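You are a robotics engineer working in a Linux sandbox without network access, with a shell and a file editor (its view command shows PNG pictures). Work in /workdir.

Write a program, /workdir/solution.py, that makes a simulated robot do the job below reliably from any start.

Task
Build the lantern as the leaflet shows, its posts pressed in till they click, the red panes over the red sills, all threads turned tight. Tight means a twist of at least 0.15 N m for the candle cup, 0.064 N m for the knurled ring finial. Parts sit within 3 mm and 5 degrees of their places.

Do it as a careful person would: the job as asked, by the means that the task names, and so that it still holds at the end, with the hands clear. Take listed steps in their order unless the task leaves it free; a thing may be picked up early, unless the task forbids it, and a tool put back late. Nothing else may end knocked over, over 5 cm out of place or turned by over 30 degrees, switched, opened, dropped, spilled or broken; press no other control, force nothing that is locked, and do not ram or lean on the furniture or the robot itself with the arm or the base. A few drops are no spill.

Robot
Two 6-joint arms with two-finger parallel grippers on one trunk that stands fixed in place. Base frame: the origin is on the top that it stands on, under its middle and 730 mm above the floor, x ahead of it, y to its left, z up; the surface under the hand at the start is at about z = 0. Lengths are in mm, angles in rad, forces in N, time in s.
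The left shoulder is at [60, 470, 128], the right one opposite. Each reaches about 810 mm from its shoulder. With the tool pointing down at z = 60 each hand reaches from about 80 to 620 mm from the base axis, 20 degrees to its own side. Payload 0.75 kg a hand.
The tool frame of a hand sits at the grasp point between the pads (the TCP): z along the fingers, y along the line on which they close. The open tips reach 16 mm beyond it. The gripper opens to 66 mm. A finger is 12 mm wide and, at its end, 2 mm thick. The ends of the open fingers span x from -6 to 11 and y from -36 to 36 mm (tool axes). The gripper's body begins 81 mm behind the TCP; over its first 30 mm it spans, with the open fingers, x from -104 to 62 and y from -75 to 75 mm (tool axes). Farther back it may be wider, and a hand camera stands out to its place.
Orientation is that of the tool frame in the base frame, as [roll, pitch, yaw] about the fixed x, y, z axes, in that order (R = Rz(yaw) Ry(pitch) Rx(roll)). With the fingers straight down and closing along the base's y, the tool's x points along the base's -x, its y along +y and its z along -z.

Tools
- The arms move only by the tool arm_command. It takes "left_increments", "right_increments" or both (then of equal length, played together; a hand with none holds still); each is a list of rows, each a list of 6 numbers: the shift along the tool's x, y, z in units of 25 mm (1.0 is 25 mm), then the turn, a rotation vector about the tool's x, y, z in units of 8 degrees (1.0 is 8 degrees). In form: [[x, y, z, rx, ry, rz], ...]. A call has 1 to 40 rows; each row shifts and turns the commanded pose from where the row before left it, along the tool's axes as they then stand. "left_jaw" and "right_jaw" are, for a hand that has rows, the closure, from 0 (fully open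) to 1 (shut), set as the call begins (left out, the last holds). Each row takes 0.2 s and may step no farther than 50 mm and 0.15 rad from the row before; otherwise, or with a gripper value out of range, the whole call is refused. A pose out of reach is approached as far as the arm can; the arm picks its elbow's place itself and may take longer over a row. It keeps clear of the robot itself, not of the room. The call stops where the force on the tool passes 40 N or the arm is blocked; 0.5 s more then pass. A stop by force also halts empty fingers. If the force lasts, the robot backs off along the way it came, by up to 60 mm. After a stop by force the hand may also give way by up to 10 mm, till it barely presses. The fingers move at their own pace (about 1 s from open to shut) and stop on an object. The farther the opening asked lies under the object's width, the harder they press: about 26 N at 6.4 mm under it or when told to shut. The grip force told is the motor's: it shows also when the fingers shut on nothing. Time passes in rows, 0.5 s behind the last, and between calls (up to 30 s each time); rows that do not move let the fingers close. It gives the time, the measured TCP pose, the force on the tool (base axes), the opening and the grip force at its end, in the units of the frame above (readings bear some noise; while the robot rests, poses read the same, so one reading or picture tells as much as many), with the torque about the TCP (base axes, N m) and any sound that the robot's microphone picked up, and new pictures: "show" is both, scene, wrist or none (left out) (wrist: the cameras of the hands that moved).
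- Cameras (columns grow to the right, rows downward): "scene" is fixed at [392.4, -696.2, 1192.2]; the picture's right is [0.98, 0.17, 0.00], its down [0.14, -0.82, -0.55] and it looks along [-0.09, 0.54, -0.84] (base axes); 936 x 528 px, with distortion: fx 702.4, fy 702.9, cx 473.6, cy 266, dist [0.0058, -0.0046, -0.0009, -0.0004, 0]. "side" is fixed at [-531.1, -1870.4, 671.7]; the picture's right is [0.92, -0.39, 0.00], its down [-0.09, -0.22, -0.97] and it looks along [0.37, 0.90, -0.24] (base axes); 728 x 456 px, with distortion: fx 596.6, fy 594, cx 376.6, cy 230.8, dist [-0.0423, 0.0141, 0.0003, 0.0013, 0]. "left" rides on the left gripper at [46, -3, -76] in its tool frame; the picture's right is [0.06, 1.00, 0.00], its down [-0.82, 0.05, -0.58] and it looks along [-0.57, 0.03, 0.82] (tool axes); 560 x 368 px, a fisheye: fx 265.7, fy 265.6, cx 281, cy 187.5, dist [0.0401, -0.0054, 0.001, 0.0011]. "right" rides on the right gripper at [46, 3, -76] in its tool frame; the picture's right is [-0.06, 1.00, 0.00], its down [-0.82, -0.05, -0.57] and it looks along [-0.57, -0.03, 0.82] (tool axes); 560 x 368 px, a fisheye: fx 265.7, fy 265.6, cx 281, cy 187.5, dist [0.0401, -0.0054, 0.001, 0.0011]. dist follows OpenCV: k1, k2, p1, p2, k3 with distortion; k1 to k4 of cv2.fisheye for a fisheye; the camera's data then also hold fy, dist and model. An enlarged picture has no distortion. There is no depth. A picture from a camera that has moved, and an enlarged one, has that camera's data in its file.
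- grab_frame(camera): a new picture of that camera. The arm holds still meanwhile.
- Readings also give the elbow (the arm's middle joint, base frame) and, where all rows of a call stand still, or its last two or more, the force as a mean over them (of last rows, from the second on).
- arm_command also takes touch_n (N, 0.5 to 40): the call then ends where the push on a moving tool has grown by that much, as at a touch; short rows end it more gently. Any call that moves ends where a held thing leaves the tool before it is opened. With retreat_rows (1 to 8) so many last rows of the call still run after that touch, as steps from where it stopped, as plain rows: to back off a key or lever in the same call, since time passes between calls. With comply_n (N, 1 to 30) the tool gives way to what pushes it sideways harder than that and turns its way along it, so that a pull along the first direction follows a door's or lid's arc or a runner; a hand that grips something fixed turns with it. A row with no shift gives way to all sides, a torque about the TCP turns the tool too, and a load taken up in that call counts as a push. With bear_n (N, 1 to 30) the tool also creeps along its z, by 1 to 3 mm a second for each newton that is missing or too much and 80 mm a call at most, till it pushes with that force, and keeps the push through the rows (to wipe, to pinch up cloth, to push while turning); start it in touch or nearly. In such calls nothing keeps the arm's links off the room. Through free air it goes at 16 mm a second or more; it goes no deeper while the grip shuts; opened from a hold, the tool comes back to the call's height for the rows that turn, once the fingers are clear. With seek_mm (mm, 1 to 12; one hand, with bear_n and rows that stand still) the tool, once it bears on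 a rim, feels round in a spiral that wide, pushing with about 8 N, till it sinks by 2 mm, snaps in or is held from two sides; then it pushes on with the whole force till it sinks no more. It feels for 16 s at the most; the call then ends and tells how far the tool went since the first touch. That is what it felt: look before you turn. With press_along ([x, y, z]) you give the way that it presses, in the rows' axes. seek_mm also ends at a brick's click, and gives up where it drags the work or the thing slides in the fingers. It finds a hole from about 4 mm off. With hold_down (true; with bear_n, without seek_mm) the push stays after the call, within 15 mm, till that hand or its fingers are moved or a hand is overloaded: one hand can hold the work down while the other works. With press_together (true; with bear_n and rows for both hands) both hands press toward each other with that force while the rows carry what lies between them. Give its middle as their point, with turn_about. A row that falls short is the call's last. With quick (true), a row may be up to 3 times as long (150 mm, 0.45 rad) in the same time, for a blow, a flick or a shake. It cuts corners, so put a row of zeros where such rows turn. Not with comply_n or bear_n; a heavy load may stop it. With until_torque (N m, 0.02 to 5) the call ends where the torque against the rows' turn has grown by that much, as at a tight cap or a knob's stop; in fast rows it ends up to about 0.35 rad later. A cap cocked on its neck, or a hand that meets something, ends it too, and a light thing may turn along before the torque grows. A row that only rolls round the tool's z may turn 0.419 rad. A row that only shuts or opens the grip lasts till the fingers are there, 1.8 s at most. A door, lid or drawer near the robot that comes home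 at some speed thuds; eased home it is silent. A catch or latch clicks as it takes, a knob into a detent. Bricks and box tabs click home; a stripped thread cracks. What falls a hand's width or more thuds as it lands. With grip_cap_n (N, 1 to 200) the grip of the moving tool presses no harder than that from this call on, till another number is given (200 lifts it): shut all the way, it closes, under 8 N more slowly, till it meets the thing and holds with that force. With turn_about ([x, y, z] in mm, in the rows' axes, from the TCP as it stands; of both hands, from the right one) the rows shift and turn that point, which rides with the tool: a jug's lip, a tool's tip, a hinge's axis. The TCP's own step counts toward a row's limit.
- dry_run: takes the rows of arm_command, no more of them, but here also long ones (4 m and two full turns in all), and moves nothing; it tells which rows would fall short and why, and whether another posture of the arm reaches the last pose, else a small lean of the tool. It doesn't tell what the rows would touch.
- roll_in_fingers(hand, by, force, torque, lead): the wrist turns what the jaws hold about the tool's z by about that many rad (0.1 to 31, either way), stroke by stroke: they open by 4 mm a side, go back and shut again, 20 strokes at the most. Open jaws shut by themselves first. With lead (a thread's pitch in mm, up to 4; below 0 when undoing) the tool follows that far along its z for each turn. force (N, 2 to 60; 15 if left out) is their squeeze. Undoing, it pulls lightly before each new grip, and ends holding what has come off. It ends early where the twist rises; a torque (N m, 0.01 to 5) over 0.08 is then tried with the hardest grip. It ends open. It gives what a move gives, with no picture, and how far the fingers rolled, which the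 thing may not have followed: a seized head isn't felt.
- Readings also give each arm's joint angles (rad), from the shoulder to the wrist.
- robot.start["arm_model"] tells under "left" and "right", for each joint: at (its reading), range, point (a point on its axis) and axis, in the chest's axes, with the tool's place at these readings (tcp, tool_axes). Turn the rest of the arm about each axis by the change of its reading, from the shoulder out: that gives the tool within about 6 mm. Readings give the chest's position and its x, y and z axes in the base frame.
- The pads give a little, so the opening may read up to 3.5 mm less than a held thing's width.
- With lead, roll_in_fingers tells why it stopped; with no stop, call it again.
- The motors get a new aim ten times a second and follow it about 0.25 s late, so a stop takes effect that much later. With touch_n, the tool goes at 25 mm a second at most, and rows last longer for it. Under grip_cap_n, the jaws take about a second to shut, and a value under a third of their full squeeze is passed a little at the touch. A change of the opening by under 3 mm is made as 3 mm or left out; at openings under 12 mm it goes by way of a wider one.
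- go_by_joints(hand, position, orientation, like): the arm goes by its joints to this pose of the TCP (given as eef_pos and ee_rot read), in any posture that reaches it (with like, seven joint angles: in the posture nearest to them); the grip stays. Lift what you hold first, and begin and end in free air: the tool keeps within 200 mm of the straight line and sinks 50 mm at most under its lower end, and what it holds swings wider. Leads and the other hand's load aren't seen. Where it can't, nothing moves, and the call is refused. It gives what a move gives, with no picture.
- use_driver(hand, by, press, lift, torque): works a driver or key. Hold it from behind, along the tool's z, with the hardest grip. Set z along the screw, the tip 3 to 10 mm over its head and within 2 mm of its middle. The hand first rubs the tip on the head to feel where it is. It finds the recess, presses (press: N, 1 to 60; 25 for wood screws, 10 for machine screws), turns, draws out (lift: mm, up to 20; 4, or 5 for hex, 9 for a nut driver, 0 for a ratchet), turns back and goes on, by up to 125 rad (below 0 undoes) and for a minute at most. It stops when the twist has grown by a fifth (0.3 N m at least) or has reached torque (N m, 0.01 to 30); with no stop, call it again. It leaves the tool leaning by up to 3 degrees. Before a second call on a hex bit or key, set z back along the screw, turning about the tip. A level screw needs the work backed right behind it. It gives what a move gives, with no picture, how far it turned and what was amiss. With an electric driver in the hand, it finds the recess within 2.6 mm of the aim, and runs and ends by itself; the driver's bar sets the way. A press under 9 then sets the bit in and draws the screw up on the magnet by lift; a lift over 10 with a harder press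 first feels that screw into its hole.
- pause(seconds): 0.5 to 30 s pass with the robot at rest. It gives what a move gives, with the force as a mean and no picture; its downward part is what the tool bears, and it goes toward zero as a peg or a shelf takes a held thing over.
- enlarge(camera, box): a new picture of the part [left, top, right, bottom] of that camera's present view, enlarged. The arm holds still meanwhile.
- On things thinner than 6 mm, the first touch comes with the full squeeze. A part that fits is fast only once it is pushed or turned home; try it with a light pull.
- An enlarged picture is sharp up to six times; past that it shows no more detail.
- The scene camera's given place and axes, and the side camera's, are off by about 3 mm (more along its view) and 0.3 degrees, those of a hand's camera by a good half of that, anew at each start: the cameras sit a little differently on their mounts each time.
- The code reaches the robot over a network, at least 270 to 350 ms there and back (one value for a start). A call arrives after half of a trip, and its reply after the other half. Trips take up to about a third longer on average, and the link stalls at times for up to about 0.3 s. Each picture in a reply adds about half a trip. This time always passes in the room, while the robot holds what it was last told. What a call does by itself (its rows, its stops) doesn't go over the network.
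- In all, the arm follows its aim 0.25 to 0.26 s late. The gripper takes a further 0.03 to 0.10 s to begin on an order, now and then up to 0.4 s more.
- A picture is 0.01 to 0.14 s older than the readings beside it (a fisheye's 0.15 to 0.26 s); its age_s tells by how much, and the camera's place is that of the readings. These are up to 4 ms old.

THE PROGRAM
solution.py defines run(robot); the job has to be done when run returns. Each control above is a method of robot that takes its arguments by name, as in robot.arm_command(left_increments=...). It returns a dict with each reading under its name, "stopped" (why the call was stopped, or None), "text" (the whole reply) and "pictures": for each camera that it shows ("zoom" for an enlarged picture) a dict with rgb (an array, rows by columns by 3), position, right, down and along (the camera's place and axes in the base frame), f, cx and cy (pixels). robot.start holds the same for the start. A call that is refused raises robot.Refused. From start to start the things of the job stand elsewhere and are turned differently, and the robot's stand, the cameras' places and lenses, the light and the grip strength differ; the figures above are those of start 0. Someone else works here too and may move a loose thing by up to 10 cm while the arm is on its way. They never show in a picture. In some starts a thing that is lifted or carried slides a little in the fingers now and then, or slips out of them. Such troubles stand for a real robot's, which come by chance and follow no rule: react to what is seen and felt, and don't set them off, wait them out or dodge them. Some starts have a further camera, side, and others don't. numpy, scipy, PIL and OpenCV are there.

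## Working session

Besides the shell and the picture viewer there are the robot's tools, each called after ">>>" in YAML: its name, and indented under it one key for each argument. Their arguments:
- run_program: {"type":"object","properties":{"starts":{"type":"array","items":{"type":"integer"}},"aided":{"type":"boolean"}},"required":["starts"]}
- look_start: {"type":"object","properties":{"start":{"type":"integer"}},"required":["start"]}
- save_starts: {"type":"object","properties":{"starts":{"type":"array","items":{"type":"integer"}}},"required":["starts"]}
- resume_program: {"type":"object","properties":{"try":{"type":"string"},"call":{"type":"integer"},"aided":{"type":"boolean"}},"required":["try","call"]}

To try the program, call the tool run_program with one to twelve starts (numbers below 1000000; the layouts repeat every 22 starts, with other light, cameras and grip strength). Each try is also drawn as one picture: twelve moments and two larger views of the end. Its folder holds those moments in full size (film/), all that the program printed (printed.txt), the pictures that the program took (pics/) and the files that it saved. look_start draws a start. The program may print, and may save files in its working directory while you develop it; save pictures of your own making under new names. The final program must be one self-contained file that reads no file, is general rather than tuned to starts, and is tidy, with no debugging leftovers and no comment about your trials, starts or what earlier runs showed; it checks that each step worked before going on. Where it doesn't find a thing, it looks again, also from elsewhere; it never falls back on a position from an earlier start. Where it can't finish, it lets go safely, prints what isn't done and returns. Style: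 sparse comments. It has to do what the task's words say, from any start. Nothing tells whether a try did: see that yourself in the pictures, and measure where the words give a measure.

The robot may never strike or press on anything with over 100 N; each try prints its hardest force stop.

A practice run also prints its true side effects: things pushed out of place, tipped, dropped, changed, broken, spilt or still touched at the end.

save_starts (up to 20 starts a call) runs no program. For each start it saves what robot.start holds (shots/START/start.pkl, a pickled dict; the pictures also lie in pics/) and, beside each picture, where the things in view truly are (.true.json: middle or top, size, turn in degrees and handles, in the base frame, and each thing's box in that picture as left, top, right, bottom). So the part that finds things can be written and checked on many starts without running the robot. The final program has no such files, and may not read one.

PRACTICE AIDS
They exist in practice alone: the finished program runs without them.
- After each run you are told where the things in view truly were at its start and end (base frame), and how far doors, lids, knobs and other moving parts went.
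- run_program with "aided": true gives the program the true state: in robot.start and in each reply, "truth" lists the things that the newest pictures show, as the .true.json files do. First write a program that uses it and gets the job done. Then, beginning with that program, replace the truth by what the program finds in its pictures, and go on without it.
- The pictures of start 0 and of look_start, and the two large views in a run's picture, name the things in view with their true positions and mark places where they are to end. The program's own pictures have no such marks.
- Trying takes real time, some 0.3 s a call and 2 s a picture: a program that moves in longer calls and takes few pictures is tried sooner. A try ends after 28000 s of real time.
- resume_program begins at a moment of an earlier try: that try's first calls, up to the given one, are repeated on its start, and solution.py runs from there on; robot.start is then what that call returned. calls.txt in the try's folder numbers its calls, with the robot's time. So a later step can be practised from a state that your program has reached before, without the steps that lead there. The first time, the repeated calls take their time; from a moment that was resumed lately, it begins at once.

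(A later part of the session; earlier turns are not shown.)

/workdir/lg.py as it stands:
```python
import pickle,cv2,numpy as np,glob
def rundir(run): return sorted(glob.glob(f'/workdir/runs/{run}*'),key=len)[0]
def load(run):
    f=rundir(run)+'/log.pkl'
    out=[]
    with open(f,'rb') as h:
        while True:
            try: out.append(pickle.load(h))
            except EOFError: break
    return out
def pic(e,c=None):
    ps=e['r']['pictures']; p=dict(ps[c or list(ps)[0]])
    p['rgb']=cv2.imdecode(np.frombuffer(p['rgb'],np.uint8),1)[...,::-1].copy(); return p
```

```bash
cd /workdir && cat src/e_arm.py src/d_parts.py
```

```text
# ---------------------------------------------------------------- the arms

JAW, FINGER_TIP, PAD = 66.0, 16.0, np.array([2.5, 0, 11.0])
JOINT_LOW = np.array([-2.6, -0.9, 0.5, -2.3, 0.25, -2.9])
JOINT_HIGH = np.array([2.6, 1.33, 2.65, 2.3, 2.1, 2.9])
JOINT_PLAY = np.array([[0, 3], [-1, 13], [-3, 10], [0, 3], [0, 5], [0, 5]]) * 1e-3  # middle and half width
JOINT_JITTER = np.array([1.2, 2.5, 2.5, 2, 2.5, 3]) * 1e-3
JOINT_GIVE = 1 / np.array([100, 265, 260, 40, 120, 20]) * 1e-3  # rad per N mm
SUBSETS = grid(*[(0, 1)] * 6)


def finger_shape(side):
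    s = Shape()
    cuts = [[(x, side * (0.075 * (FINGER_TIP - z) + y), z) for x in xs for y in (0, thick)] for z, xs, thick in (
        (FINGER_TIP, (-3.5, 8.5), 2), (-30, (-17, 18), 17), (-40, (-20, 21), 20), (-45, (-22, 26), 20),
        (-53, (-24, 27.5), 20), (-62, (-22, 22), 20), (-82, (-18, 20), 20))]
    s.solid(np.vstack(cuts[:3]))
    s.solid(np.vstack(cuts[2:]))
    return s.done()


def blocks_shape(spacing, *blocks):
    s = Shape()
    for block in blocks:
        s.solid(grid(*block) if len(block) == 3 else block)
    return s.done(spacing)


FINGERS = finger_shape(1), finger_shape(-1)
PALM = blocks_shape(18, ((-27, 27), (-78, 78), (-110, -79)), ((27, 63), (-12, 12), (-96, -66)),
                    ((-105, -27), (-32, 32), (-136, -81)), ((-36, 30), (-36, 36), (-232, -110)))
FOREARM = blocks_shape(40, ((-30, 30), (-42, 42), (-25, 300)))
UPPER_ARM = blocks_shape(45, np.vstack([rectangle(28, 38, 60), grid((-84, 30), (-40, 40), (265, 330))]))
ARM_SHAPES = [UPPER_ARM, FOREARM, PALM, *FINGERS]


class Chain:
    """Kinematics of one arm: waist, shoulder, elbow and a wrist of three joints."""

    def __init__(self, model, chest):
        self.shoulder, elbow, wrist = apply(chest, np.array(model['point'])[[1, 3, 5]])
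        self.upper, self.fore = norm(elbow - self.shoulder), norm(wrist - elbow)
        self.hand = norm(apply(chest, model['tcp']) - wrist)

    def frames(self, q):
        waist = rz(q[..., 0])
        upper = pose(waist @ ry(q[..., 1]), self.shoulder)
        fore = upper @ pose(ry(q[..., 2]), EZ * self.upper)
        wrist = pose(rz(q[..., 3]) @ ry(q[..., 4]) @ rz(q[..., 5]), EZ * self.fore)
        return upper, fore, fore @ wrist @ shift(EZ * self.hand)

    def fk(self, q):
        return self.frames(q)[2]

    def ik(self, T):
        d = T[..., :3, 3] - self.hand * T[..., :3, 2] - self.shoulder
        a, b, c = self.upper, self.fore, norm(d)
        bend = np.arccos(np.clip((c * c - a * a - b * b) / (2 * a * b), -1, 1))
        lift = np.arccos(d[..., 2] / c) - np.arctan2(b * np.sin(bend), a + b * np.cos(bend))
        W = (rz(heading(d)) @ ry(lift + bend)).swapaxes(-1, -2) @ T[..., :3, :3]
        return np.stack([heading(d), lift, bend, heading(W[..., 2]), np.arccos(np.clip(W[..., 2, 2], -1, 1)),
                         np.arctan2(W[..., 2, 1], -W[..., 2, 0])], -1)


def within_limits(q, slack=0.0):
    return ((q > JOINT_LOW - slack) & (q < JOINT_HIGH + slack)).all(-1)


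class Arm:
    """One arm. It learns where it truly is from its camera, and how far its joints trail their aims."""

    ERRORS = np.array([0.03, 0.015, 0.015, 0.05, 0.02, 0.06, 7, 7, 1.5, 2, 2, 2, 0.004, 0.004, 0.004])

    def __init__(self, robot, name, heard):
        self.robot, self.name, start = robot, name, robot.start
        self.chain = Chain(start['arm_model'][name], pose(np.array(start['chest axes']).T, start['chest position']))
        self.foot, self.heard = shift(self.chain.shoulder * [1, 1, 0]), heard
        self.read(start)
        self.aim, self.play, self.play_doubt = self.q.copy(), JOINT_PLAY.copy(), np.eye(2) * np.full((6, 1, 1), 0.003 ** 2)
        self.lens = View(start['pictures'][name])
        self.mount = inv(self.chain.fk(self.q)) @ self.lens.T
        self.held, self.hold, self.first_hold, self.hold_doubt, self.least_opening = None, None, None, None, 0.0
        self.forget()

    def forget(self):
        self.errors, self.doubt, self.sightings, self.bias = np.zeros(15), np.diag(self.ERRORS ** 2), [], np.eye(4)

    def read(self, reply):
        self.reply = reply
        self.heard.update((reply.get('heard') or '').replace(',', ' ').split())
        T = pose(Rotation.from_euler('xyz', reply[self.name + '_ee_rot']).as_matrix(), reply[self.name + '_eef_pos'])
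        self.q, self.opening = self.chain.ik(T), reply[self.name + '_grip_width']

    def frames(self, q=None):
        q = self.q if q is None else q
        return [self.bias @ shift(self.errors[6:9]) @ T for T in self.chain.frames(q + self.errors[:6])]

    def tool(self, q=None):
        return self.frames(q)[2]

    def solve(self, T):
        return self.chain.ik(inv(self.bias @ shift(self.errors[6:9])) @ T) - self.errors[:6]

    def jacobian(self, point=PAD):
        return gap(self.tool() @ shift(point), self.tool(self.q + 1e-5 * np.eye(6)) @ shift(point)).T / 1e-5

    def parts(self, q=None, opening=None):
        upper, fore, tool = self.frames(q)
        half = EY * (self.opening if opening is None else opening) / 2
        return list(zip(ARM_SHAPES, (upper, fore, tool, tool @ shift(half), tool @ shift(-half))))

    def bulk(self, q=None):
        return self.parts(q) + ([(self.held.shape, self.tool(q) @ self.hold)] if self.held else [])

    def camera_on_tool(self):
        return pose(rot(self.errors[12:]), self.errors[9:12]) @ self.mount

    def camera_tool(self, q, errors):
        """The tool's pose as it would follow from its camera's, for a set of errors."""
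        T = shift(errors[..., 6:9]) @ self.chain.fk(q + errors[..., :6])
        return T @ pose(rot(errors[..., 12:]), errors[..., 9:12])

    def slopes(self, q):
        T = self.camera_tool(q, self.errors)
        nudged = self.camera_tool(q[..., None, :], self.errors + 1e-5 * np.eye(15))
        return T, gap(T[..., None, :, :], nudged).swapaxes(-1, -2) / 1e-5

    def spread(self):
        """How far the camera may be from where it is thought to be."""
        J = self.slopes(self.q)[1]
        return np.sqrt(np.diag(J @ self.doubt @ J.T) + np.repeat([1.2, 0.005], 3) ** 2)

    def learn(self, camera, info):
        """Takes in a measured pose of the camera."""
        cov = np.linalg.inv(info + np.diag(np.repeat([50, 0.3], 3) ** -2.0)) + np.diag(np.repeat([0.5, 0.002], 3) ** 2)
        alike = [s for s in self.sightings if np.abs(s[0] - self.q).max() < 0.08]
        self.sightings = [s for s in self.sightings if all(s is not a for a in alike[1:])]
        self.sightings.append((self.q, camera @ inv(self.mount), np.linalg.inv(cov)))
        q, seen, W = (np.array(v) for v in zip(*self.sightings))
        for _ in range(4):
            T, J = self.slopes(q)
            e = gap(T, seen)
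            trust = 1 / (1 + np.einsum('ni,nij,nj->n', e, W, e) / 30)
            JW = J.swapaxes(1, 2) @ W * trust[:, None, None]
            self.doubt = np.linalg.inv((JW @ J).sum(0) + np.diag(self.ERRORS ** -2))
            self.errors = self.errors + self.doubt @ ((JW @ e[..., None]).sum(0)[:, 0] - self.errors / self.ERRORS ** 2)
        self.bias = camera @ inv(self.camera_tool(self.q, self.errors) @ self.mount)

    def steps(self, path, pace):
        """A path of joint angles, from here on, cut into even steps of about pace millimetres."""
        path = np.vstack([self.q, path])
        fine = np.vstack([path[:1]] + [np.linspace(a, b, 9)[1:] for a, b in zip(path[:-1], path[1:])])
        T = self.chain.fk(fine)
        d = gap(T[:-1], T[1:])
        size = np.max([norm(d[:, :3]), 300 * norm(d[:, 3:]), 200 * np.abs(np.diff(fine, axis=0)).max(1)], 0)
        along = np.r_[0, np.cumsum(size + 1e-9)]
        at = np.linspace(0, along[-1], int(along[-1] / pace) + 2)
        return np.stack([np.interp(at, along, v) for v in fine.T], 1)

    def send(self, aims, jaw=None, **options):
        """Gives the arm a row of aims."""
        aims = [*aims, aims[-1], aims[-1]]
        if jaw is not None:
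            options[self.name + '_jaw'] = float(np.clip(1 - jaw / JAW, 0, 1))
        while aims:
            turn = self.chain.fk(np.array([self.aim, aims[0]]))
            d = gap(*turn)
            count = int(max(norm(d[:3]) / 45, norm(d[3:]) / 0.14)) + 1
            aims[:1] = np.linspace(self.aim, aims[0], count + 1)[1:]
            T = self.chain.fk(np.array([self.aim] + aims[:40]))
            D = inv(T[:-1]) @ T[1:]
            rows = np.c_[D[:, :3, 3] / 25, rotvec(D[:, :3, :3]) / (8 * DEG)]
            fits = (norm(rows[:, :3]) < 1.9) & (norm(rows[:, 3:]) * 8 * DEG < 0.145)
            count = len(rows) if fits.all() else int(np.argmin(fits))
            self.read(self.robot.arm_command(**{self.name + '_increments': rows[:count].tolist()}, **options))
            self.aim, aims = aims[count - 1], aims[count:]
            if self.reply['stopped']:
                self.aim = self.q.copy()
                raise Trouble('the %s arm was %s' % (self.name, self.reply['stopped']))
            if 'out of reach' in self.reply['text']:
                wish, self.aim = self.aim, np.clip(self.aim, *(self.q + self.lead(self.q, way) for way in (-1, 1)))
                if np.abs(wish - self.aim).max() > 0.08:
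                    raise Trouble('the %s arm fell short' % self.name)
            if self.held and self.opening < self.least_opening:
                raise Trouble('the %s slipped' % self.held.name)

    def lead(self, q, way):
        """How far each aim has to lie ahead of its joint to move it one way (1) or the other (-1)."""
        reach = norm((self.chain.fk(q)[..., :3, 3] - self.chain.shoulder)[..., :2])
        weight = np.multiply.outer(np.maximum(reach - 280, 0), [0, 4e-5, 0, 0, 0, 0])
        return self.play[:, 0] - weight + way * (self.play[:, 1] + weight)

    def learn_play(self, before, way):
        gone = self.q - before
        miss = self.aim - self.q - self.lead(self.q, way)
        stuck = way * gone < 0.001
        miss = np.clip(miss + 0.002 * way * stuck, -0.03, 0.03)
        drift = np.minimum(0.0004 + 0.02 * np.abs(gone).max(), 0.005)
        P = self.play_doubt + np.diag([drift, 0.25 * drift]) ** 2
        h = np.c_[np.ones(6), way] * ((np.abs(way) == 1) & (~stuck | (way * miss > 0)))[:, None]
        Ph = np.einsum('jab,jb->ja', P, h)
        gain = Ph / ((Ph * h).sum(1) + JOINT_JITTER ** 2)[:, None]
        self.play = np.maximum(self.play + gain * miss[:, None], [-1, 0.001])
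        self.play_doubt = P - gain[:, :, None] * Ph[:, None, :]

    def follow(self, path, pace=26, push=None, free=True, **options):
        """Moves along a path of joint angles, each aim led by its joint's play; push is a force to end with."""
        Q, before, ways = self.steps(path, pace), self.q, [np.zeros(6)]
        for step in np.diff(Q, axis=0):
            ways.append(np.clip(ways[-1] + step / 0.002, -1, 1))
        aims = Q + self.lead(Q, np.array(ways[1:2] + ways[1:]))
        if push is not None:
            load = JOINT_GIVE * (push @ self.jacobian()[:3])
            load += self.lead(Q[-1], np.clip(load / 0.004, -1, 1))
            aims = np.vstack([aims, np.linspace(aims[-1], Q[-1] + load, int(norm(push) / 3) + 2)[1:]])
        self.send(aims, **options)
        if free and push is None:
            self.learn_play(before, ways[-1])

    def nudge(self, change, learn=True):
        """Turns some joints a little, while the aims of the others rest within their play."""
        before, way = self.q, np.sign(change)
        taut = before + self.lead(before, 0.6 * way)
        self.send(np.linspace(taut, before + change + self.lead(before, way), int(np.abs(change).max() / 0.008) + 3))
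        if learn:
            self.learn_play(before, way)

    def settle(self, T, point=PAD, above=0.0, within=(0.7, 1.8, 0.7 * DEG), tries=7):
        """Creeps up on pose T, by as few joints as will do; within: across, in height, in angle at a point of the tool.

        With above, it stays that much higher, at a place from which the shoulder alone lowers it through T."""
        for attempt in range(tries):
            J, W = self.jacobian(point), np.diag(1 / np.repeat(within, (2, 1, 3)))
            e = gap(self.tool() @ shift(point), T @ shift(point))
            if above:
                W[:2, 2] = -J[:2, 1] / J[2, 1] / within[0]
                e = e + J[:, 1] / J[2, 1] * above
            A, e = W @ J * SUBSETS[:, None], W @ e
            changes = np.linalg.pinv(A) @ e * SUBSETS
            left = norm(np.einsum('sij,sj->si', A, changes) - e) ** 2 + 0.5 * ((A * JOINT_JITTER) ** 2).sum((1, 2))
            change = changes[left.argmin()]
            if np.abs(e).max() < 1 or not change.any():
                return
            self.nudge(change / max(np.abs(change).max() / 0.1, 1))

    def dip(self, depth):
        """Lowers the tool by the shoulder alone, so that it keeps its place across."""
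        self.nudge(np.eye(6)[1] * depth / -self.jacobian(self.hold[:3, 3])[2, 1], learn=False)

    def line(self, T):
        """Joint angles along the straight way to pose T."""
        here = self.tool()
        d = gap(here, T)
        count = int(max(norm(d[:3]) / 10, norm(d[3:]) / 0.05)) + 1
        Q = self.solve(moved(here, np.linspace(0, 1, count + 1)[1:, None] * d))
        if not within_limits(Q, 0.12).all() or np.abs(np.diff(np.vstack([self.q, Q]), axis=0)).max() > 0.6:
            raise Trouble('the %s arm cannot reach there' % self.name)
        return Q

    def slide(self, T, pace=12, **options):
        self.follow(self.line(T), pace, **options)

    def grip(self, opening, force=200):
        self.send([self.aim], jaw=opening, grip_cap_n=force)


# ---------------------------------------------------------------- the kit's parts (mm)

BOARD_TOP = 10.0
POST_CIRCLE, SOCKET_FLOOR, SOCKET_TOP, SILL_TOP, STUD_TOP = 68.0, 8.0, 21.0, 24.0, 16.4
SILL_CIRCLE = POST_CIRCLE * np.cos(30 * DEG)
POST_FOOT, POST_LENGTH, POST_SHOULDER = 10.0, 125.0, 116.0
PANE_HALF, PANE_HEIGHT = 29.0, 100.0
DOME_PLATE, DOME_NECK, DOME_STUD = 7.0, 85.0, 93.0
CUP_FOOT, RING_SEAT, DOME_SEAT = 8.8, 126.4, 128.2
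POST_HOLES = [(x, y) for y in (165, 225, 285) for x in (-50, -115)]
PANE_SLOTS = [(x, y) for y in (-200, -290) for x in (60, -15, -90)]
POST_RACK, PANE_RACK = (-82.5, 225, 57.5, 85, 12), (-15, -245, 95, 85, 20)


def board_shape():
    s = Shape()
    s.prism(rectangle(165, 410, -BOARD_TOP), rectangle(165, 410), 0.5, 0, 0.2)
    s.loop(rectangle(161, 406))
    for x, y, dx, dy, h in (POST_RACK, PANE_RACK):
        s.prism(rectangle(dx, dy) + [x, y, 0], rectangle(dx, dy, h) + [x, y, 0], 1, 0.5, 0.3)
    return s.done(500)


def base_shape():
    s = Shape()
    s.prism(polygon(89.5, 6), polygon(89.5, 6, 4), 1, 0, 0.4)
    s.prism(polygon(83.2, 6, 4), polygon(83.2, 6, SOCKET_FLOOR), 0.4, 0, 0)
    for k in range(6):
        at = polar(POST_CIRCLE, k * 60 * DEG)
        corners = [polygon(r, 6, z, 30 * DEG, at) for r in (13.36, 8.24) for z in (SOCKET_FLOOR, SOCKET_TOP)]
        s.loop(corners[1])
        s.loop(corners[3], 1.5)
        for j in range(6):
            s.solid(np.vstack([c[[j - 1, j]] for c in corners]))
            s.line(corners[0][j], corners[1][j], 0.4)
        T = pose(rz((k * 60 + 30) * DEG)) @ shift(EX * SILL_CIRCLE)
        s.prism(apply(T, rectangle(4.85, 22.4, SOCKET_FLOOR)), apply(T, rectangle(4.85, 22.4, SILL_TOP)), 1, 0, 0)
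    s.wall([(3, SOCKET_FLOOR), (3, STUD_TOP - 1)])
    s.circle(2, STUD_TOP)
    return s.done(500)


def post_shape():
    s = Shape()
    s.prism(polygon(7.9, 6, 0, 30 * DEG), polygon(7.9, 6, 12, 30 * DEG), 0, 0.5, 0.5)
    s.wall([(10.5, 12), (10.5, 13.5)], 0)
    s.circle(10.5, 13.5, 1.5)
    s.wall([(4.6, 13.5), (4.6, 110)], 0)
    s.wall([(3, POST_SHOULDER), (3, 121)])
    s.wall([(3, 121), (0.8, POST_LENGTH)])
    for k in range(6):
        T = pose(rz((k * 60 + 30) * DEG))

        def pair(x, y, z):
            return [apply(T @ pose(rz(-side * 30 * DEG)), [x, side * y, z]) for side in (-1, 1)]
        low, high, top = pair(9.18, 1.56, 13.5), pair(9.18, 1.56, 109.6), pair(9.2, 2.95, POST_SHOULDER)
        ridge, tip = apply(T, [[9.67, 0, 13.5], [9.67, 0, POST_SHOULDER]]), apply(T, [5.9, 0, POST_SHOULDER])
        s.solid(np.vstack([low, high, top, ridge, tip, pair(4.6, 1.56, 13.5), pair(4.6, 1.56, 109.6)]))
        s.line(*ridge, 0.5)
        for a, b, c in zip(low, high, top):
            s.line(a, b)
            s.line(b, c)
        s.loop([ridge[1], top[0], tip, top[1]], 1.5)
    return s.done()


def pane_shape():
    s = Shape()
    s.prism(rectangle(1, PANE_HALF), rectangle(1, PANE_HALF, PANE_HEIGHT), 1, 1, 1)
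    return s.done()


def ring_shape():
    s = Shape()
    for k in range(6):
        at = polar(POST_CIRCLE, k * 60 * DEG)
        s.wall([(9.8, 0), (9.8, 9)], 0.5, at=at)
        s.circle(3.75, 9, 2, at)
        T = pose(rz((k * 60 + 30) * DEG))
        s.solid(apply(T, [[x, y * x * 0.577, z] for x in (53.25, 64.6) for y in (-1, 1) for z in (0, 9)]))
        for z, weight in ((9, 1), (0, 0.4)):
            arc = polar(9.8, (k * 60 + np.linspace(-85, 85, 14)) * DEG, z) + at
            for a, b in zip(arc[:-1], arc[1:]):
                s.line(a, b, weight)
            for x in (53.25, 64.6):
                s.line(apply(T, [x, -25, z]), apply(T, [x, 25, z]), weight)
    return s.done()


def dome_shape():
    s = Shape()
    s.prism(polygon(74, 6, DOME_PLATE), polygon(74, 6, 9.6), 1, 0, 0.7)
    s.wall([(47, 9.6), (49.6, 20), (51, 29), (47.7, 38), (41.3, 48), (27.2, 58), (14.3, 65.5)], 0.6)
    s.wall([(11.9, 68), (11.9, DOME_NECK)])
    s.wall([(3, DOME_NECK), (3, DOME_STUD - 1)])
    for r, z, weight in ((47.3, 9.6, 0.4), (38.85, 50.4, 0.6), (14.3, 65.5, 0.6), (11.9, 68, 0.6),
                         (11.9, DOME_NECK, 1.5), (2, DOME_STUD, 1.5)):
        s.circle(r, z, weight)
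    return s.done()


def cup_shape():
    s = Shape()
    for r, z, weight in ((22.5, 30, 1.5), (20.1, 30, 1.5), (21.55, 12, 0.7), (11, 0, 0.4)):
        s.circle(r, z, weight)
    s.wall([(21.55, 12), (21.55, 28)], 0.7, solid=False)
    s.wall([(11, 0), (11, 12)], 0.5)
    s.wall([(21.55, 12), (21.55, 14)], 0)
    corners = [polygon(r, 12, z) for r in (21.7, 20.7) for z in (12, 30)]
    for j in range(12):
        s.solid(np.vstack([c[[j - 1, j]] for c in corners]))
    return s.done()


def candle_shape(body=1.0):
    s = Shape()
    s.wall([(18, 2), (18, 44.5)], body)
    s.wall([(16, 0), (18, 2)], 0)
    s.wall([(18, 44.5), (16.5, 45.7)], 0)
    for r, z, weight in ((17.8, 45, 1), (18, 2, 0.5), (16, 0, 0.7)):
        s.circle(r, z, weight * body)
    s.tube([EZ * 46.5, EZ * 52], 0.7, 1 - body)
    return s.done()


def finial_shape(loop_weight=1.0):
    s = Shape()
    s.wall([(12.1, 0), (12.1, 13)])
    s.wall([(12.1, 13), (4, 16)], 0)
    for r, z in ((12.1, 0), (12.1, 13), (3.8, 0)):
        s.circle(r, z)
    a = np.linspace(-60, 240, 25) * DEG
    loop = np.c_[11.8 * np.cos(a), 0 * a, 27.9 + 11.8 * np.sin(a)]
    s.tube(loop, 2.4, loop_weight)
    for ends in zip(loop[:-3:3], loop[3::3]):
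        s.solid(np.vstack([p + 1.6 * np.r_[np.eye(3), -np.eye(3)] for p in ends]))
    return s.done()


BOARD, BASE, POST, PANE, RING = board_shape(), base_shape(), post_shape(), pane_shape(), ring_shape()
DOME, CUP, CANDLE, FINIAL = dome_shape(), cup_shape(), candle_shape(), finial_shape()
WICK, KNURL = candle_shape(0), finial_shape(0)
```

```bash
cd /workdir && cat sim.py dev.py devtools.py rec.py ed.py
```

```text
"""kinematic dry run of the whole job, with perfect sight"""
from dev import *
def state(i):
    j=Job(Fake(start_of(i))); B=true_board(i); j.things=kit_at(B)+j.loose; j.base=j.things[1]; th=truth(i); rng=np.random.default_rng(i)
    for thing,name in zip(j.loose,('dome','ring','candle','cup','finial')):
        tr=[t for t in th if t['name'].endswith(name)]; kind=thing.kind
        if tr: t=tr[0]; c=np.array(t['centre']); R=rz(t['yaw']*DEG if name!='candle' else (wrap(t['yaw']+45,180)-45)*DEG)@rx(t.get('tilt',0)*DEG)
        else: c=apply(B,[rng.uniform(-220,-110),rng.uniform(-140,120),12]); R=rz(rng.uniform(0,7))@rx(103*DEG)
        if name=='ring': R=B[:3,:3]@rz(30*DEG)
        T=pose(R,c-R@kind.shape.middle); T[2,3]=max(j.ground(c),3*(name=='dome'))-(kind.shape.corners@R[2]).min(); thing.T=T
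    j.base.placed=True; j.first_red=0
    for k,t in enumerate(j.things[8:14]): t.name=['red pane','brass pane'][k>2]
    return j
class Refused(Exception): pass
Fake.Refused=Refused
def follow(self,path,pace=26,push=None,jaw=None,**k):
    self.q=np.array(path[-1]); self.opening=self.opening if jaw is None else jaw
    if push is not None: self.heard.add('snap')
    return True
def settle(self,T,point=PAD,above=0,**k): self.q=self.solve(shift(EZ*above)@T); return True
def grip(self,o,f=200): self.opening=o if o else W[0]-1.5 if sys._getframe(1).f_code.co_name!='press_home' else 5
def dip(self,d): self.q=self.solve(shift(-EZ*d)@self.tool())
Arm.follow,Arm.settle,Arm.grip,Arm.dip=follow,settle,grip,dip; W=[0]; OUT=[]
class F:
    def __init__(s,T): s.T=T; s.score=s.proof=.9; s.count=99; s.placed=s.sound=True
Bench.look=lambda s,*a,**k:F(np.eye(4)); Hands.refit=lambda s,t,*a,**k:F(t.T); Hands.inspect=lambda s,arm,m=None:setattr(arm,'hold_doubt',s.slip(arm,1 if arm.opening<5 else .1)+covariance(np.repeat([1.2,.005],3)))
def look(s,arm,*a,**k): return F(arm.tool()@arm.mount)
def gauge(s,arm,view,noise):
    P=arm.hold_doubt; arm.hold_doubt=P@np.linalg.solve(P+noise,noise); OUT[-1]+='.'; return True
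Bench.look=look; Hands.gauge=gauge; Job.sight_in=lambda s,t,seat,*a:(setattr(t,'T',seat.nearest(t.T)),1)[1]
Job.track=Job.face_wick=Job.sort_sills=lambda s,*a:None
_take=Hands.take
def take(s,t,arm,G,w): W[0]=w; OUT.append('%s%d%s'%(arm.name[0],round(np.arccos(np.clip(-G[2,2],-1,1))/DEG),'e'*(w in(58,28.4)))); _take(s,t,arm,G,w)
Hands.take=take
def tighten(sp,tw): OUT.append('(%s%d/%.1f)'%(sp.arm.name[0],round(sp.lean/DEG),np.ptp(sp.yaws))); sp.swing(sp.yaws[-1]); sp.job.withdraw(sp.arm); return True
Spanner.tighten=tighten
_lg=Hands.let_go
def let_go(s,arm,seat):
    if arm.held.kind is PANES: OUT.append('v%d'%((arm.tool()@arm.hold)[2,3]-33.8))
    return _lg(s,arm,seat)
Hands.let_go=let_go
if __name__=='__main__':
  for i in map(int,sys.argv[1:]):
    j=state(i); OUT.clear(); t0=time.time()
    try:
        j.sockets=j.post_seats(); j.ready_finial(); j.ready_cup(); OUT.append('%.0fs'%(time.time()-t0))
        for step in j.steps(): OUT.append('|'); j.mount(*step)
        for a in j.arms: j.park(a)
    except Trouble as e:
        import traceback; OUT.append('TROUBLE %s %s'%(e,[f.name for f in traceback.extract_tb(e.__traceback__)][1:]))
    print('%2d'%i,' '.join(OUT).replace(' | ','|'),'%.0fs'%(time.time()-t0),flush=True)
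import glob,sys,json,pickle,time
from scipy import optimize,ndimage
for _f in sorted(glob.glob('/workdir/src/*.py')): exec(compile(open(_f).read(),_f,'exec'))
from lg import *; from mont import *
np.set_printoptions(precision=2,suppress=True,linewidth=200)
def draw(view,things,others=(),k=1,crop=False,step=3,col=(255,255,0)):
    im=np.ascontiguousarray(view.rgb[...,::-1]); im=cv2.resize(im,None,fx=k,fy=k,interpolation=cv2.INTER_CUBIC); A=[]
    for s,T in things:
        P,D,w=outline(view,s,T,list(things)+list(others),step)
        if not len(P): continue
        uv=(view.project(P)+.5)*k-.5; A.append(uv)
        for p in uv: cv2.circle(im,(int(p[0]*16),int(p[1]*16)),8,col,-1,cv2.LINE_AA,4)
    if crop and A:
        A=np.vstack(A); lo=np.maximum(A.min(0)-25,0).astype(int); hi=(A.max(0)+25).astype(int); im=im[lo[1]:hi[1],lo[0]:hi[0]]
    return im
def shapefit(make,p0,obs,free,iters=((6,2),(4,1.3),(3,.8),(3,.7)),psig=2.0,others=None):
    """obs: list of [view,T,sigma6]; joint fit of shape parameters and one pose a view"""
    p=dict(p0); n=len(free)
    for reach,width in iters:
        sh=make(**p); shs=[make(**{**p,k:p[k]+.05}) for k in free]; rows=[]
        for i,o in enumerate(obs):
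            v,T,sg=o[:3]; eye=apply(inv(T),v.T[:3,3]); P,D,w=outline(v,sh,T,o[3] if len(o)>3 else (),4)
            S=sh.segments(eye); Po=apply(inv(T),P); A=S[:,:3]; d=S[:,3:6]-A
            t=np.clip(((Po[:,None]-A)*d).sum(2)/np.maximum((d*d).sum(1),1e-9),0,1); e=np.linalg.norm(A+t[...,None]*d-Po[:,None],axis=2)+(S[:,6]<=0)*9; ix=e.argmin(1); t=t[np.arange(len(ix)),ix][:,None]
            uv,al,no=normals(v,P,D); J=np.zeros((len(P),n+6*len(obs)))
            for j,s2 in enumerate(shs):
                S2=s2.segments(eye)[ix]; J[:,j]=((v.project(apply(T,S2[:,:3]*(1-t)+S2[:,3:6]*t))-uv)*no).sum(1)/.05
            F=Fit.__new__(Fit); F.frame=shift(T[:3,3]); F.x=np.zeros(6)
            J[:,n+6*i:n+6*i+6]=F.slopes(v,P,no); rows.append((J,w)+edge_candidates(v,uv,al,no,reach))
        J,w,off,cl=(np.concatenate(v) for v in zip(*rows)); dx=np.zeros(J.shape[1]); sig=np.r_[[psig]*n,np.concatenate([np.maximum(o[2],1e-6) for o in obs])]
        for s in np.geomspace(width,.55*width,7):
            near=cl*np.exp(-.5*((off-(J@dx)[:,None])/s)**2)+1e-12; fo=near.sum(1); k=w*fo/(fo+.12)/(s*s*12)
            H=(J*k[:,None]).T@J+np.diag(sig**-2.); dx=np.linalg.solve(H,(k*(near*off).sum(1)/fo)@J)
        for j,k in enumerate(free): p[k]+=dx[j]
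        for i,o in enumerate(obs): o[1]=moved(o[1],dx[n+6*i:n+6*i+6])
    sd=np.sqrt(np.diag(np.linalg.inv(H)))
    print(' '.join(f'{k}={p[k]:.2f}({sd[j]:.2f})' for j,k in enumerate(free)),'inl',(fo>.2).mean().round(2))
    return p
def truth(i):
    T={}
    for f in glob.glob(f'/workdir/shots/{i%22}/pics/*.true.json'):
        for t in json.load(open(f))['things']: T[(t['name'],tuple(t['centre']))]=t
    return list(T.values())
def true_board(i):
    th=truth(i); r=[t for t in th if t['name']=='crown ring'][0]; a=(r['yaw']+90)*DEG; B=pose(rz(a),np.array(r['centre'])+rz(a)@[-78,-178,-5]); B[2,3]=10
    for _ in range(2):
        P=[];Q=[]
        for t in th:
            if 'post' in t['name']: c=np.array(POST_HOLES)
            elif 'pane' in t['name']: c=np.array(PANE_SLOTS)+[-0.6,0]
            else: continue
            l=apply(inv(B),t['centre'])[:2]; P.append(c[np.linalg.norm(c-l,axis=1).argmin()]); Q.append(t['centre'][:2])
        P=np.array(P,float);Q=np.array(Q); p=P-P.mean(0); q=Q-Q.mean(0); a=np.arctan2((p[:,0]*q[:,1]-p[:,1]*q[:,0]).sum(),(p*q).sum())
        B=pose(rz(a),np.r_[Q.mean(0)-rz(a)[:2,:2]@P.mean(0),10])
    return B
def rd(r,h): return pose(Rotation.from_euler('xyz',r[h+'_ee_rot']).as_matrix(),r[h+'_eef_pos'])

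class Fake:
    def __init__(self,start): self.start=start
def start_of(i): return pickle.load(open(f'/workdir/shots/{i%22}/start.pkl','rb'))
def restore(run,n):
    import io,zlib,base64
    class L(pickle.Unpickler):
        def persistent_load(s,name): return None if name=='REC[0]' else eval(name)
    return L(io.BytesIO(zlib.decompress(base64.b64decode(open(rundir(run)+'/cp_%d.txt'%n).read())))).load()
def why(j,arm,q,opening,but):
    out=[]
    obs=[(t.name,t.shape,t.T) for t in j.standing(but)]+[('room',ROOM,j.things[0].T),('mast',MAST,np.eye(4))]+[('ped',PEDESTAL,a.foot) for a in j.arms]
    for pn,(s,T) in zip(('up','fore','palm','f1','f2'),arm.parts(q,opening)):
        for name,sh,U in obs:
            if name=='ped' and pn in('up','fore'): continue
            out.append((round(float(sh.distance(apply(inv(U)@T,s.points),80).min()),1),pn,name))
    return sorted(out)[:2]

# ======================================================================== DEV
import resource, time, pickle, base64, zlib, sys, traceback, io
np.set_printoptions(precision=2,suppress=True,linewidth=220)
LOG=open('log.txt','w'); REC=[None]; STATE=None; T0=time.time()
def log(*a):
    print('[%d]'%(REC[0]._n if REC[0] else -1),*a,file=LOG,flush=True)
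def fmt(d): return np.round(np.r_[d[:3],d[3:]/DEG],1)
_look=Bench.look
def look(self,arm,points=None,marks=None):
    T0=arm.tool(); v=_look(self,arm,points,marks)
    log('  look',arm.name,'zoom' if points is not None else '','%.2f/%.2f'%(LASTFIT[0].score,LASTFIT[0].proof),'' if v.placed else 'UNPLACED','corr',fmt(gap(T0,arm.tool())),'sd',fmt(np.sqrt(np.diag(carry(v.cov,np.eye(4),shift(T0[:3,3]))))))
    v.log[1]=v.T; return v
Bench.look=look
NAMES={id(v):k for k,v in list(globals().items()) if isinstance(v,(Shape,Kind))}
NAMES[id(FINGERS[0])]='FINGERS[0]'; NAMES[id(FINGERS[1])]='FINGERS[1]'
LASTFIT=[None]; FITS=[]; QUIET=[]; VIEWS=[]
_fit=Fit.__init__
def fit_init(self,view,things,*a,**k):
    _fit(self,view,things,*a,**k); views=[view]; LASTFIT[0]=self
    if len(things)==1 and hasattr(views[0],'n') and not QUIET and sys._getframe(2).f_code.co_name!='look':
        log('    fit',NAMES[id(things[0][0])],'score %.2f/%.2f n %d'%(self.score,self.proof,self.count),'x',fmt(self.x),'sd',fmt(np.sqrt(np.diag(self.cov))))
        FITS.append((views[-1].n,views[-1].T,NAMES[id(things[0][0])],self.T,self.score))
Fit.__init__=fit_init
def trace(cls,*names):
    for name in names:
        def wrap_(f,name=name):
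            def g(self,*a,**k):
                t=time.process_time(); log('>',name,*[getattr(x,'name','') for x in a])
                try: return f(self,*a,**k)
                except Trouble as e: log('! trouble in',name,e); raise
                finally:
                    if time.process_time()-t>8: log('<',name,'cpu %.1f'%(time.process_time()-t))
            return g
        if hasattr(cls,name): setattr(cls,name,wrap_(getattr(cls,name)))
trace(Bench,'travel','vantage'); trace(Hands,'take','bring','let_go','line_up','insert','lower','lay_out','set_down')
_settle=Arm.settle
def settle(self,T,point=PAD,*a,**k):
    n=REC[0]._n; r=_settle(self,T,point,*a,**k)
    log('   settle','calls',REC[0]._n-n,'left',fmt(gap(T@shift(point),self.tool()@shift(point)))); return r
Arm.settle=settle
_read=Arm.read
def read(self,reply):
    _read(self,reply)
    if reply.get('stopped') or reply.get('heard'): log('   !!',self.name,'stopped:',reply.get('stopped'),'heard:',reply.get('heard'))
Arm.read=read
_fw=fit_widely
def fit_widely(*a): LASTFIT[0]=_fw(*a); return LASTFIT[0]
_watch=Hands.watch
def watch(self,arm,seat):
    T=_watch(self,arm,seat); R=seat.poses[0][:3,:3] if arm.held.kind is PANES else np.eye(3); e=seat.error(T); P=carry(arm.hold_doubt,T,pose(R,T[:3,3]))
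    log('  SEEN',arm.held.name,fmt(np.r_[e[:3]@R,e[3:]@R]),'+-',np.sqrt(np.diag(P))[:3].round(1),'from',(unit(T[:3,3]-self.other(arm).lens.T[:3,3])@R).round(1),'F',np.round(arm.reply[arm.name+'_contact_force']))
    return T
Hands.watch=watch
def logged(cls,name,show):
    f=getattr(cls,name)
    def g(self,*a,**k):
        r=f(self,*a,**k); log('  ='+name,*show(self,r,*a)); return r
    setattr(cls,name,g)
trace(Job,'verify','sight_in','recover_part','face_wick','press_home','bear_down','screw_down','mount','sort_panes','sort_sills','ready_finial','ready_cup','track')
trace(Hands,'approach','put_aside','free','withdraw'); trace(Finder,'search','confirm'); trace(Spanner,'tighten')
logged(Job,'sight_in',lambda s,r,t,seat,*a:(t.name,r,t.T is not None and fmt(seat.error(t.T))))
logged(Spanner,'measure',lambda s,r,*a:('%.2f'%r,))
logged(Spanner,'feel',lambda s,r,*a:('%.2f'%r,))
logged(Arm,'grip',lambda s,r,*a:(s.name,a,s.opening))
logged(Job,'redness',lambda s,r,*a:(r,))
logged(Job,'track',lambda s,r,*a:(fmt(gap(s.things[0].T@pose(rz(30*DEG)),s.base.T)),))
logged(Hands,'take',lambda s,r,t,arm,G,w:(t.name,arm.name,'lean %.0f'%(np.arccos(np.clip(-G[2,2],-1,1))/DEG),'w',arm.opening,'hold',fmt(gap(inv(G),arm.hold))))
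logged(Spanner,'swing',lambda s,r,*a:('%.2f'%r,'w',s.arm.opening,np.round(s.arm.reply[s.arm.name+'_contact_force'])))
logged(Spanner,'stroke',lambda s,r,h,idle,tw:(r,'%.1f'%(s.yaws[0]-s.yaw),'lean %.0f'%(s.lean/DEG),'%.2f'%(idle(s.yaw)+tw)))
logged(Hands,'enters',lambda s,r,a,seat:(a.held.name,r))
def short(r): return [l for l in r['text'].split('\n') if not l.startswith(('right','chest','left','clock'))]
_pic=Bench.picture
def picture(self,arm,points=None):
    v=_pic(self,arm,points); v.n=REC[0]._n; v.log=[v.n,v.T,[(NAMES[id(s)],U,m) for s,U,m in v.blockers],[(t.name,NAMES[id(t.shape)],t.T,t.firm,t.placed) for t in self.standing()]]; VIEWS.append(v.log); return v
Bench.picture=picture
_g=Finder.guesses
def guesses(self,view,thing,*a):
    QUIET.append(1); r=_g(self,view,thing,*a); QUIET.pop()
    log('   guesses',thing.name,' '.join('%.2f/%.2f%s'%(f.proof,f.score,np.round(apply(f.T,thing.shape.middle)).astype(int).tolist()) for f in r[:2]))
    if r: FITS.append((view.n,view.T,NAMES[id(thing.shape)],r[0].T,r[0].score))
    return r
Finder.guesses=guesses
CLASSES={c.__name__:c for c in (Job,Arm,Chain,View,Thing,Seat)}
class Saver(pickle.Pickler):
    def persistent_id(self,o):
        if isinstance(o,Recorder): return 'REC[0]'
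        if isinstance(o,(Shape,Kind)): return NAMES[id(o)]
        if isinstance(o,type) and o.__name__ in CLASSES: return o.__name__
        if isinstance(o,np.ndarray) and o.dtype==np.uint8 and o.size>9999: return 'None'
class Loader(pickle.Unpickler):
    def persistent_load(self,name): return eval(name)
def checkpoint(job,label):
    b=io.BytesIO(); Saver(b,2).dump(job); n=REC[0]._n
    open('cp_%d.txt'%n,'w').write(base64.b64encode(zlib.compress(b.getvalue())).decode()); log('CHECKPOINT',label,'cpu %.0f'%time.process_time(),'real %.0f'%(time.time()-T0),'rss',resource.getrusage(0).ru_maxrss//1024)
    pickle.dump((VIEWS,FITS),open('fits.pkl','wb'))
def restore(): return Loader(io.BytesIO(zlib.decompress(base64.b64decode(STATE[1])))).load()
def run(robot):
    robot=Recorder(robot); REC[0]=robot
    if STATE: robot._n=STATE[0]
    try: body(robot)
    except Exception: traceback.print_exc(file=LOG); LOG.flush(); print(traceback.format_exc()[-300:])
    pickle.dump((VIEWS,FITS),open('fits.pkl','wb')); log('cpu',time.process_time())

LAST=[None]
class Recorder:
    def __init__(self, robot):
        import pickle
        self._r=robot; self.start=robot.start; self.Refused=robot.Refused; self._n=0; self._p=pickle
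        self._f=open('log.pkl','wb'); self._dump('start',{},robot.start,0); self.note=None
    def _dump(self,name,kw,r,dt):
        r=dict(r)
        if r.get('pictures'):
            r['pictures']={c:{**p,'rgb':cv2.imencode('.jpg',np.ascontiguousarray(p['rgb'][...,::-1]),[cv2.IMWRITE_JPEG_QUALITY,97,cv2.IMWRITE_JPEG_SAMPLING_FACTOR,cv2.IMWRITE_JPEG_SAMPLING_FACTOR_444])[1].tobytes()} for c,p in r['pictures'].items()}
        self._p.dump(dict(n=self._n,name=name,kw=kw,r=r,dt=dt,note=getattr(self,'note',None) if self._n else None),self._f); self._f.flush()
    def __getattr__(self,name):
        if name=='note': return None
        f=getattr(self._r,name)
        def g(**kw):
            t=time.time()
            if t-T0>LIMIT: raise TimeoutError('time')
            r=f(**kw); self._n+=1; LAST[0]=r; self._dump(name,kw,r,time.time()-t); return r
        return g
def sub(p,*pairs):
    s=open(p).read()
    for a,b in pairs:
        assert s.count(a)==1,(p,a,s.count(a)); s=s.replace(a,b)
    open(p,'w').write(s)
def between(p,a,b,new):
    s=open(p).read(); i=s.index(a); j=s.index(b,i) if b else len(s); open(p,'w').write(s[:i]+new+s[j:])
```

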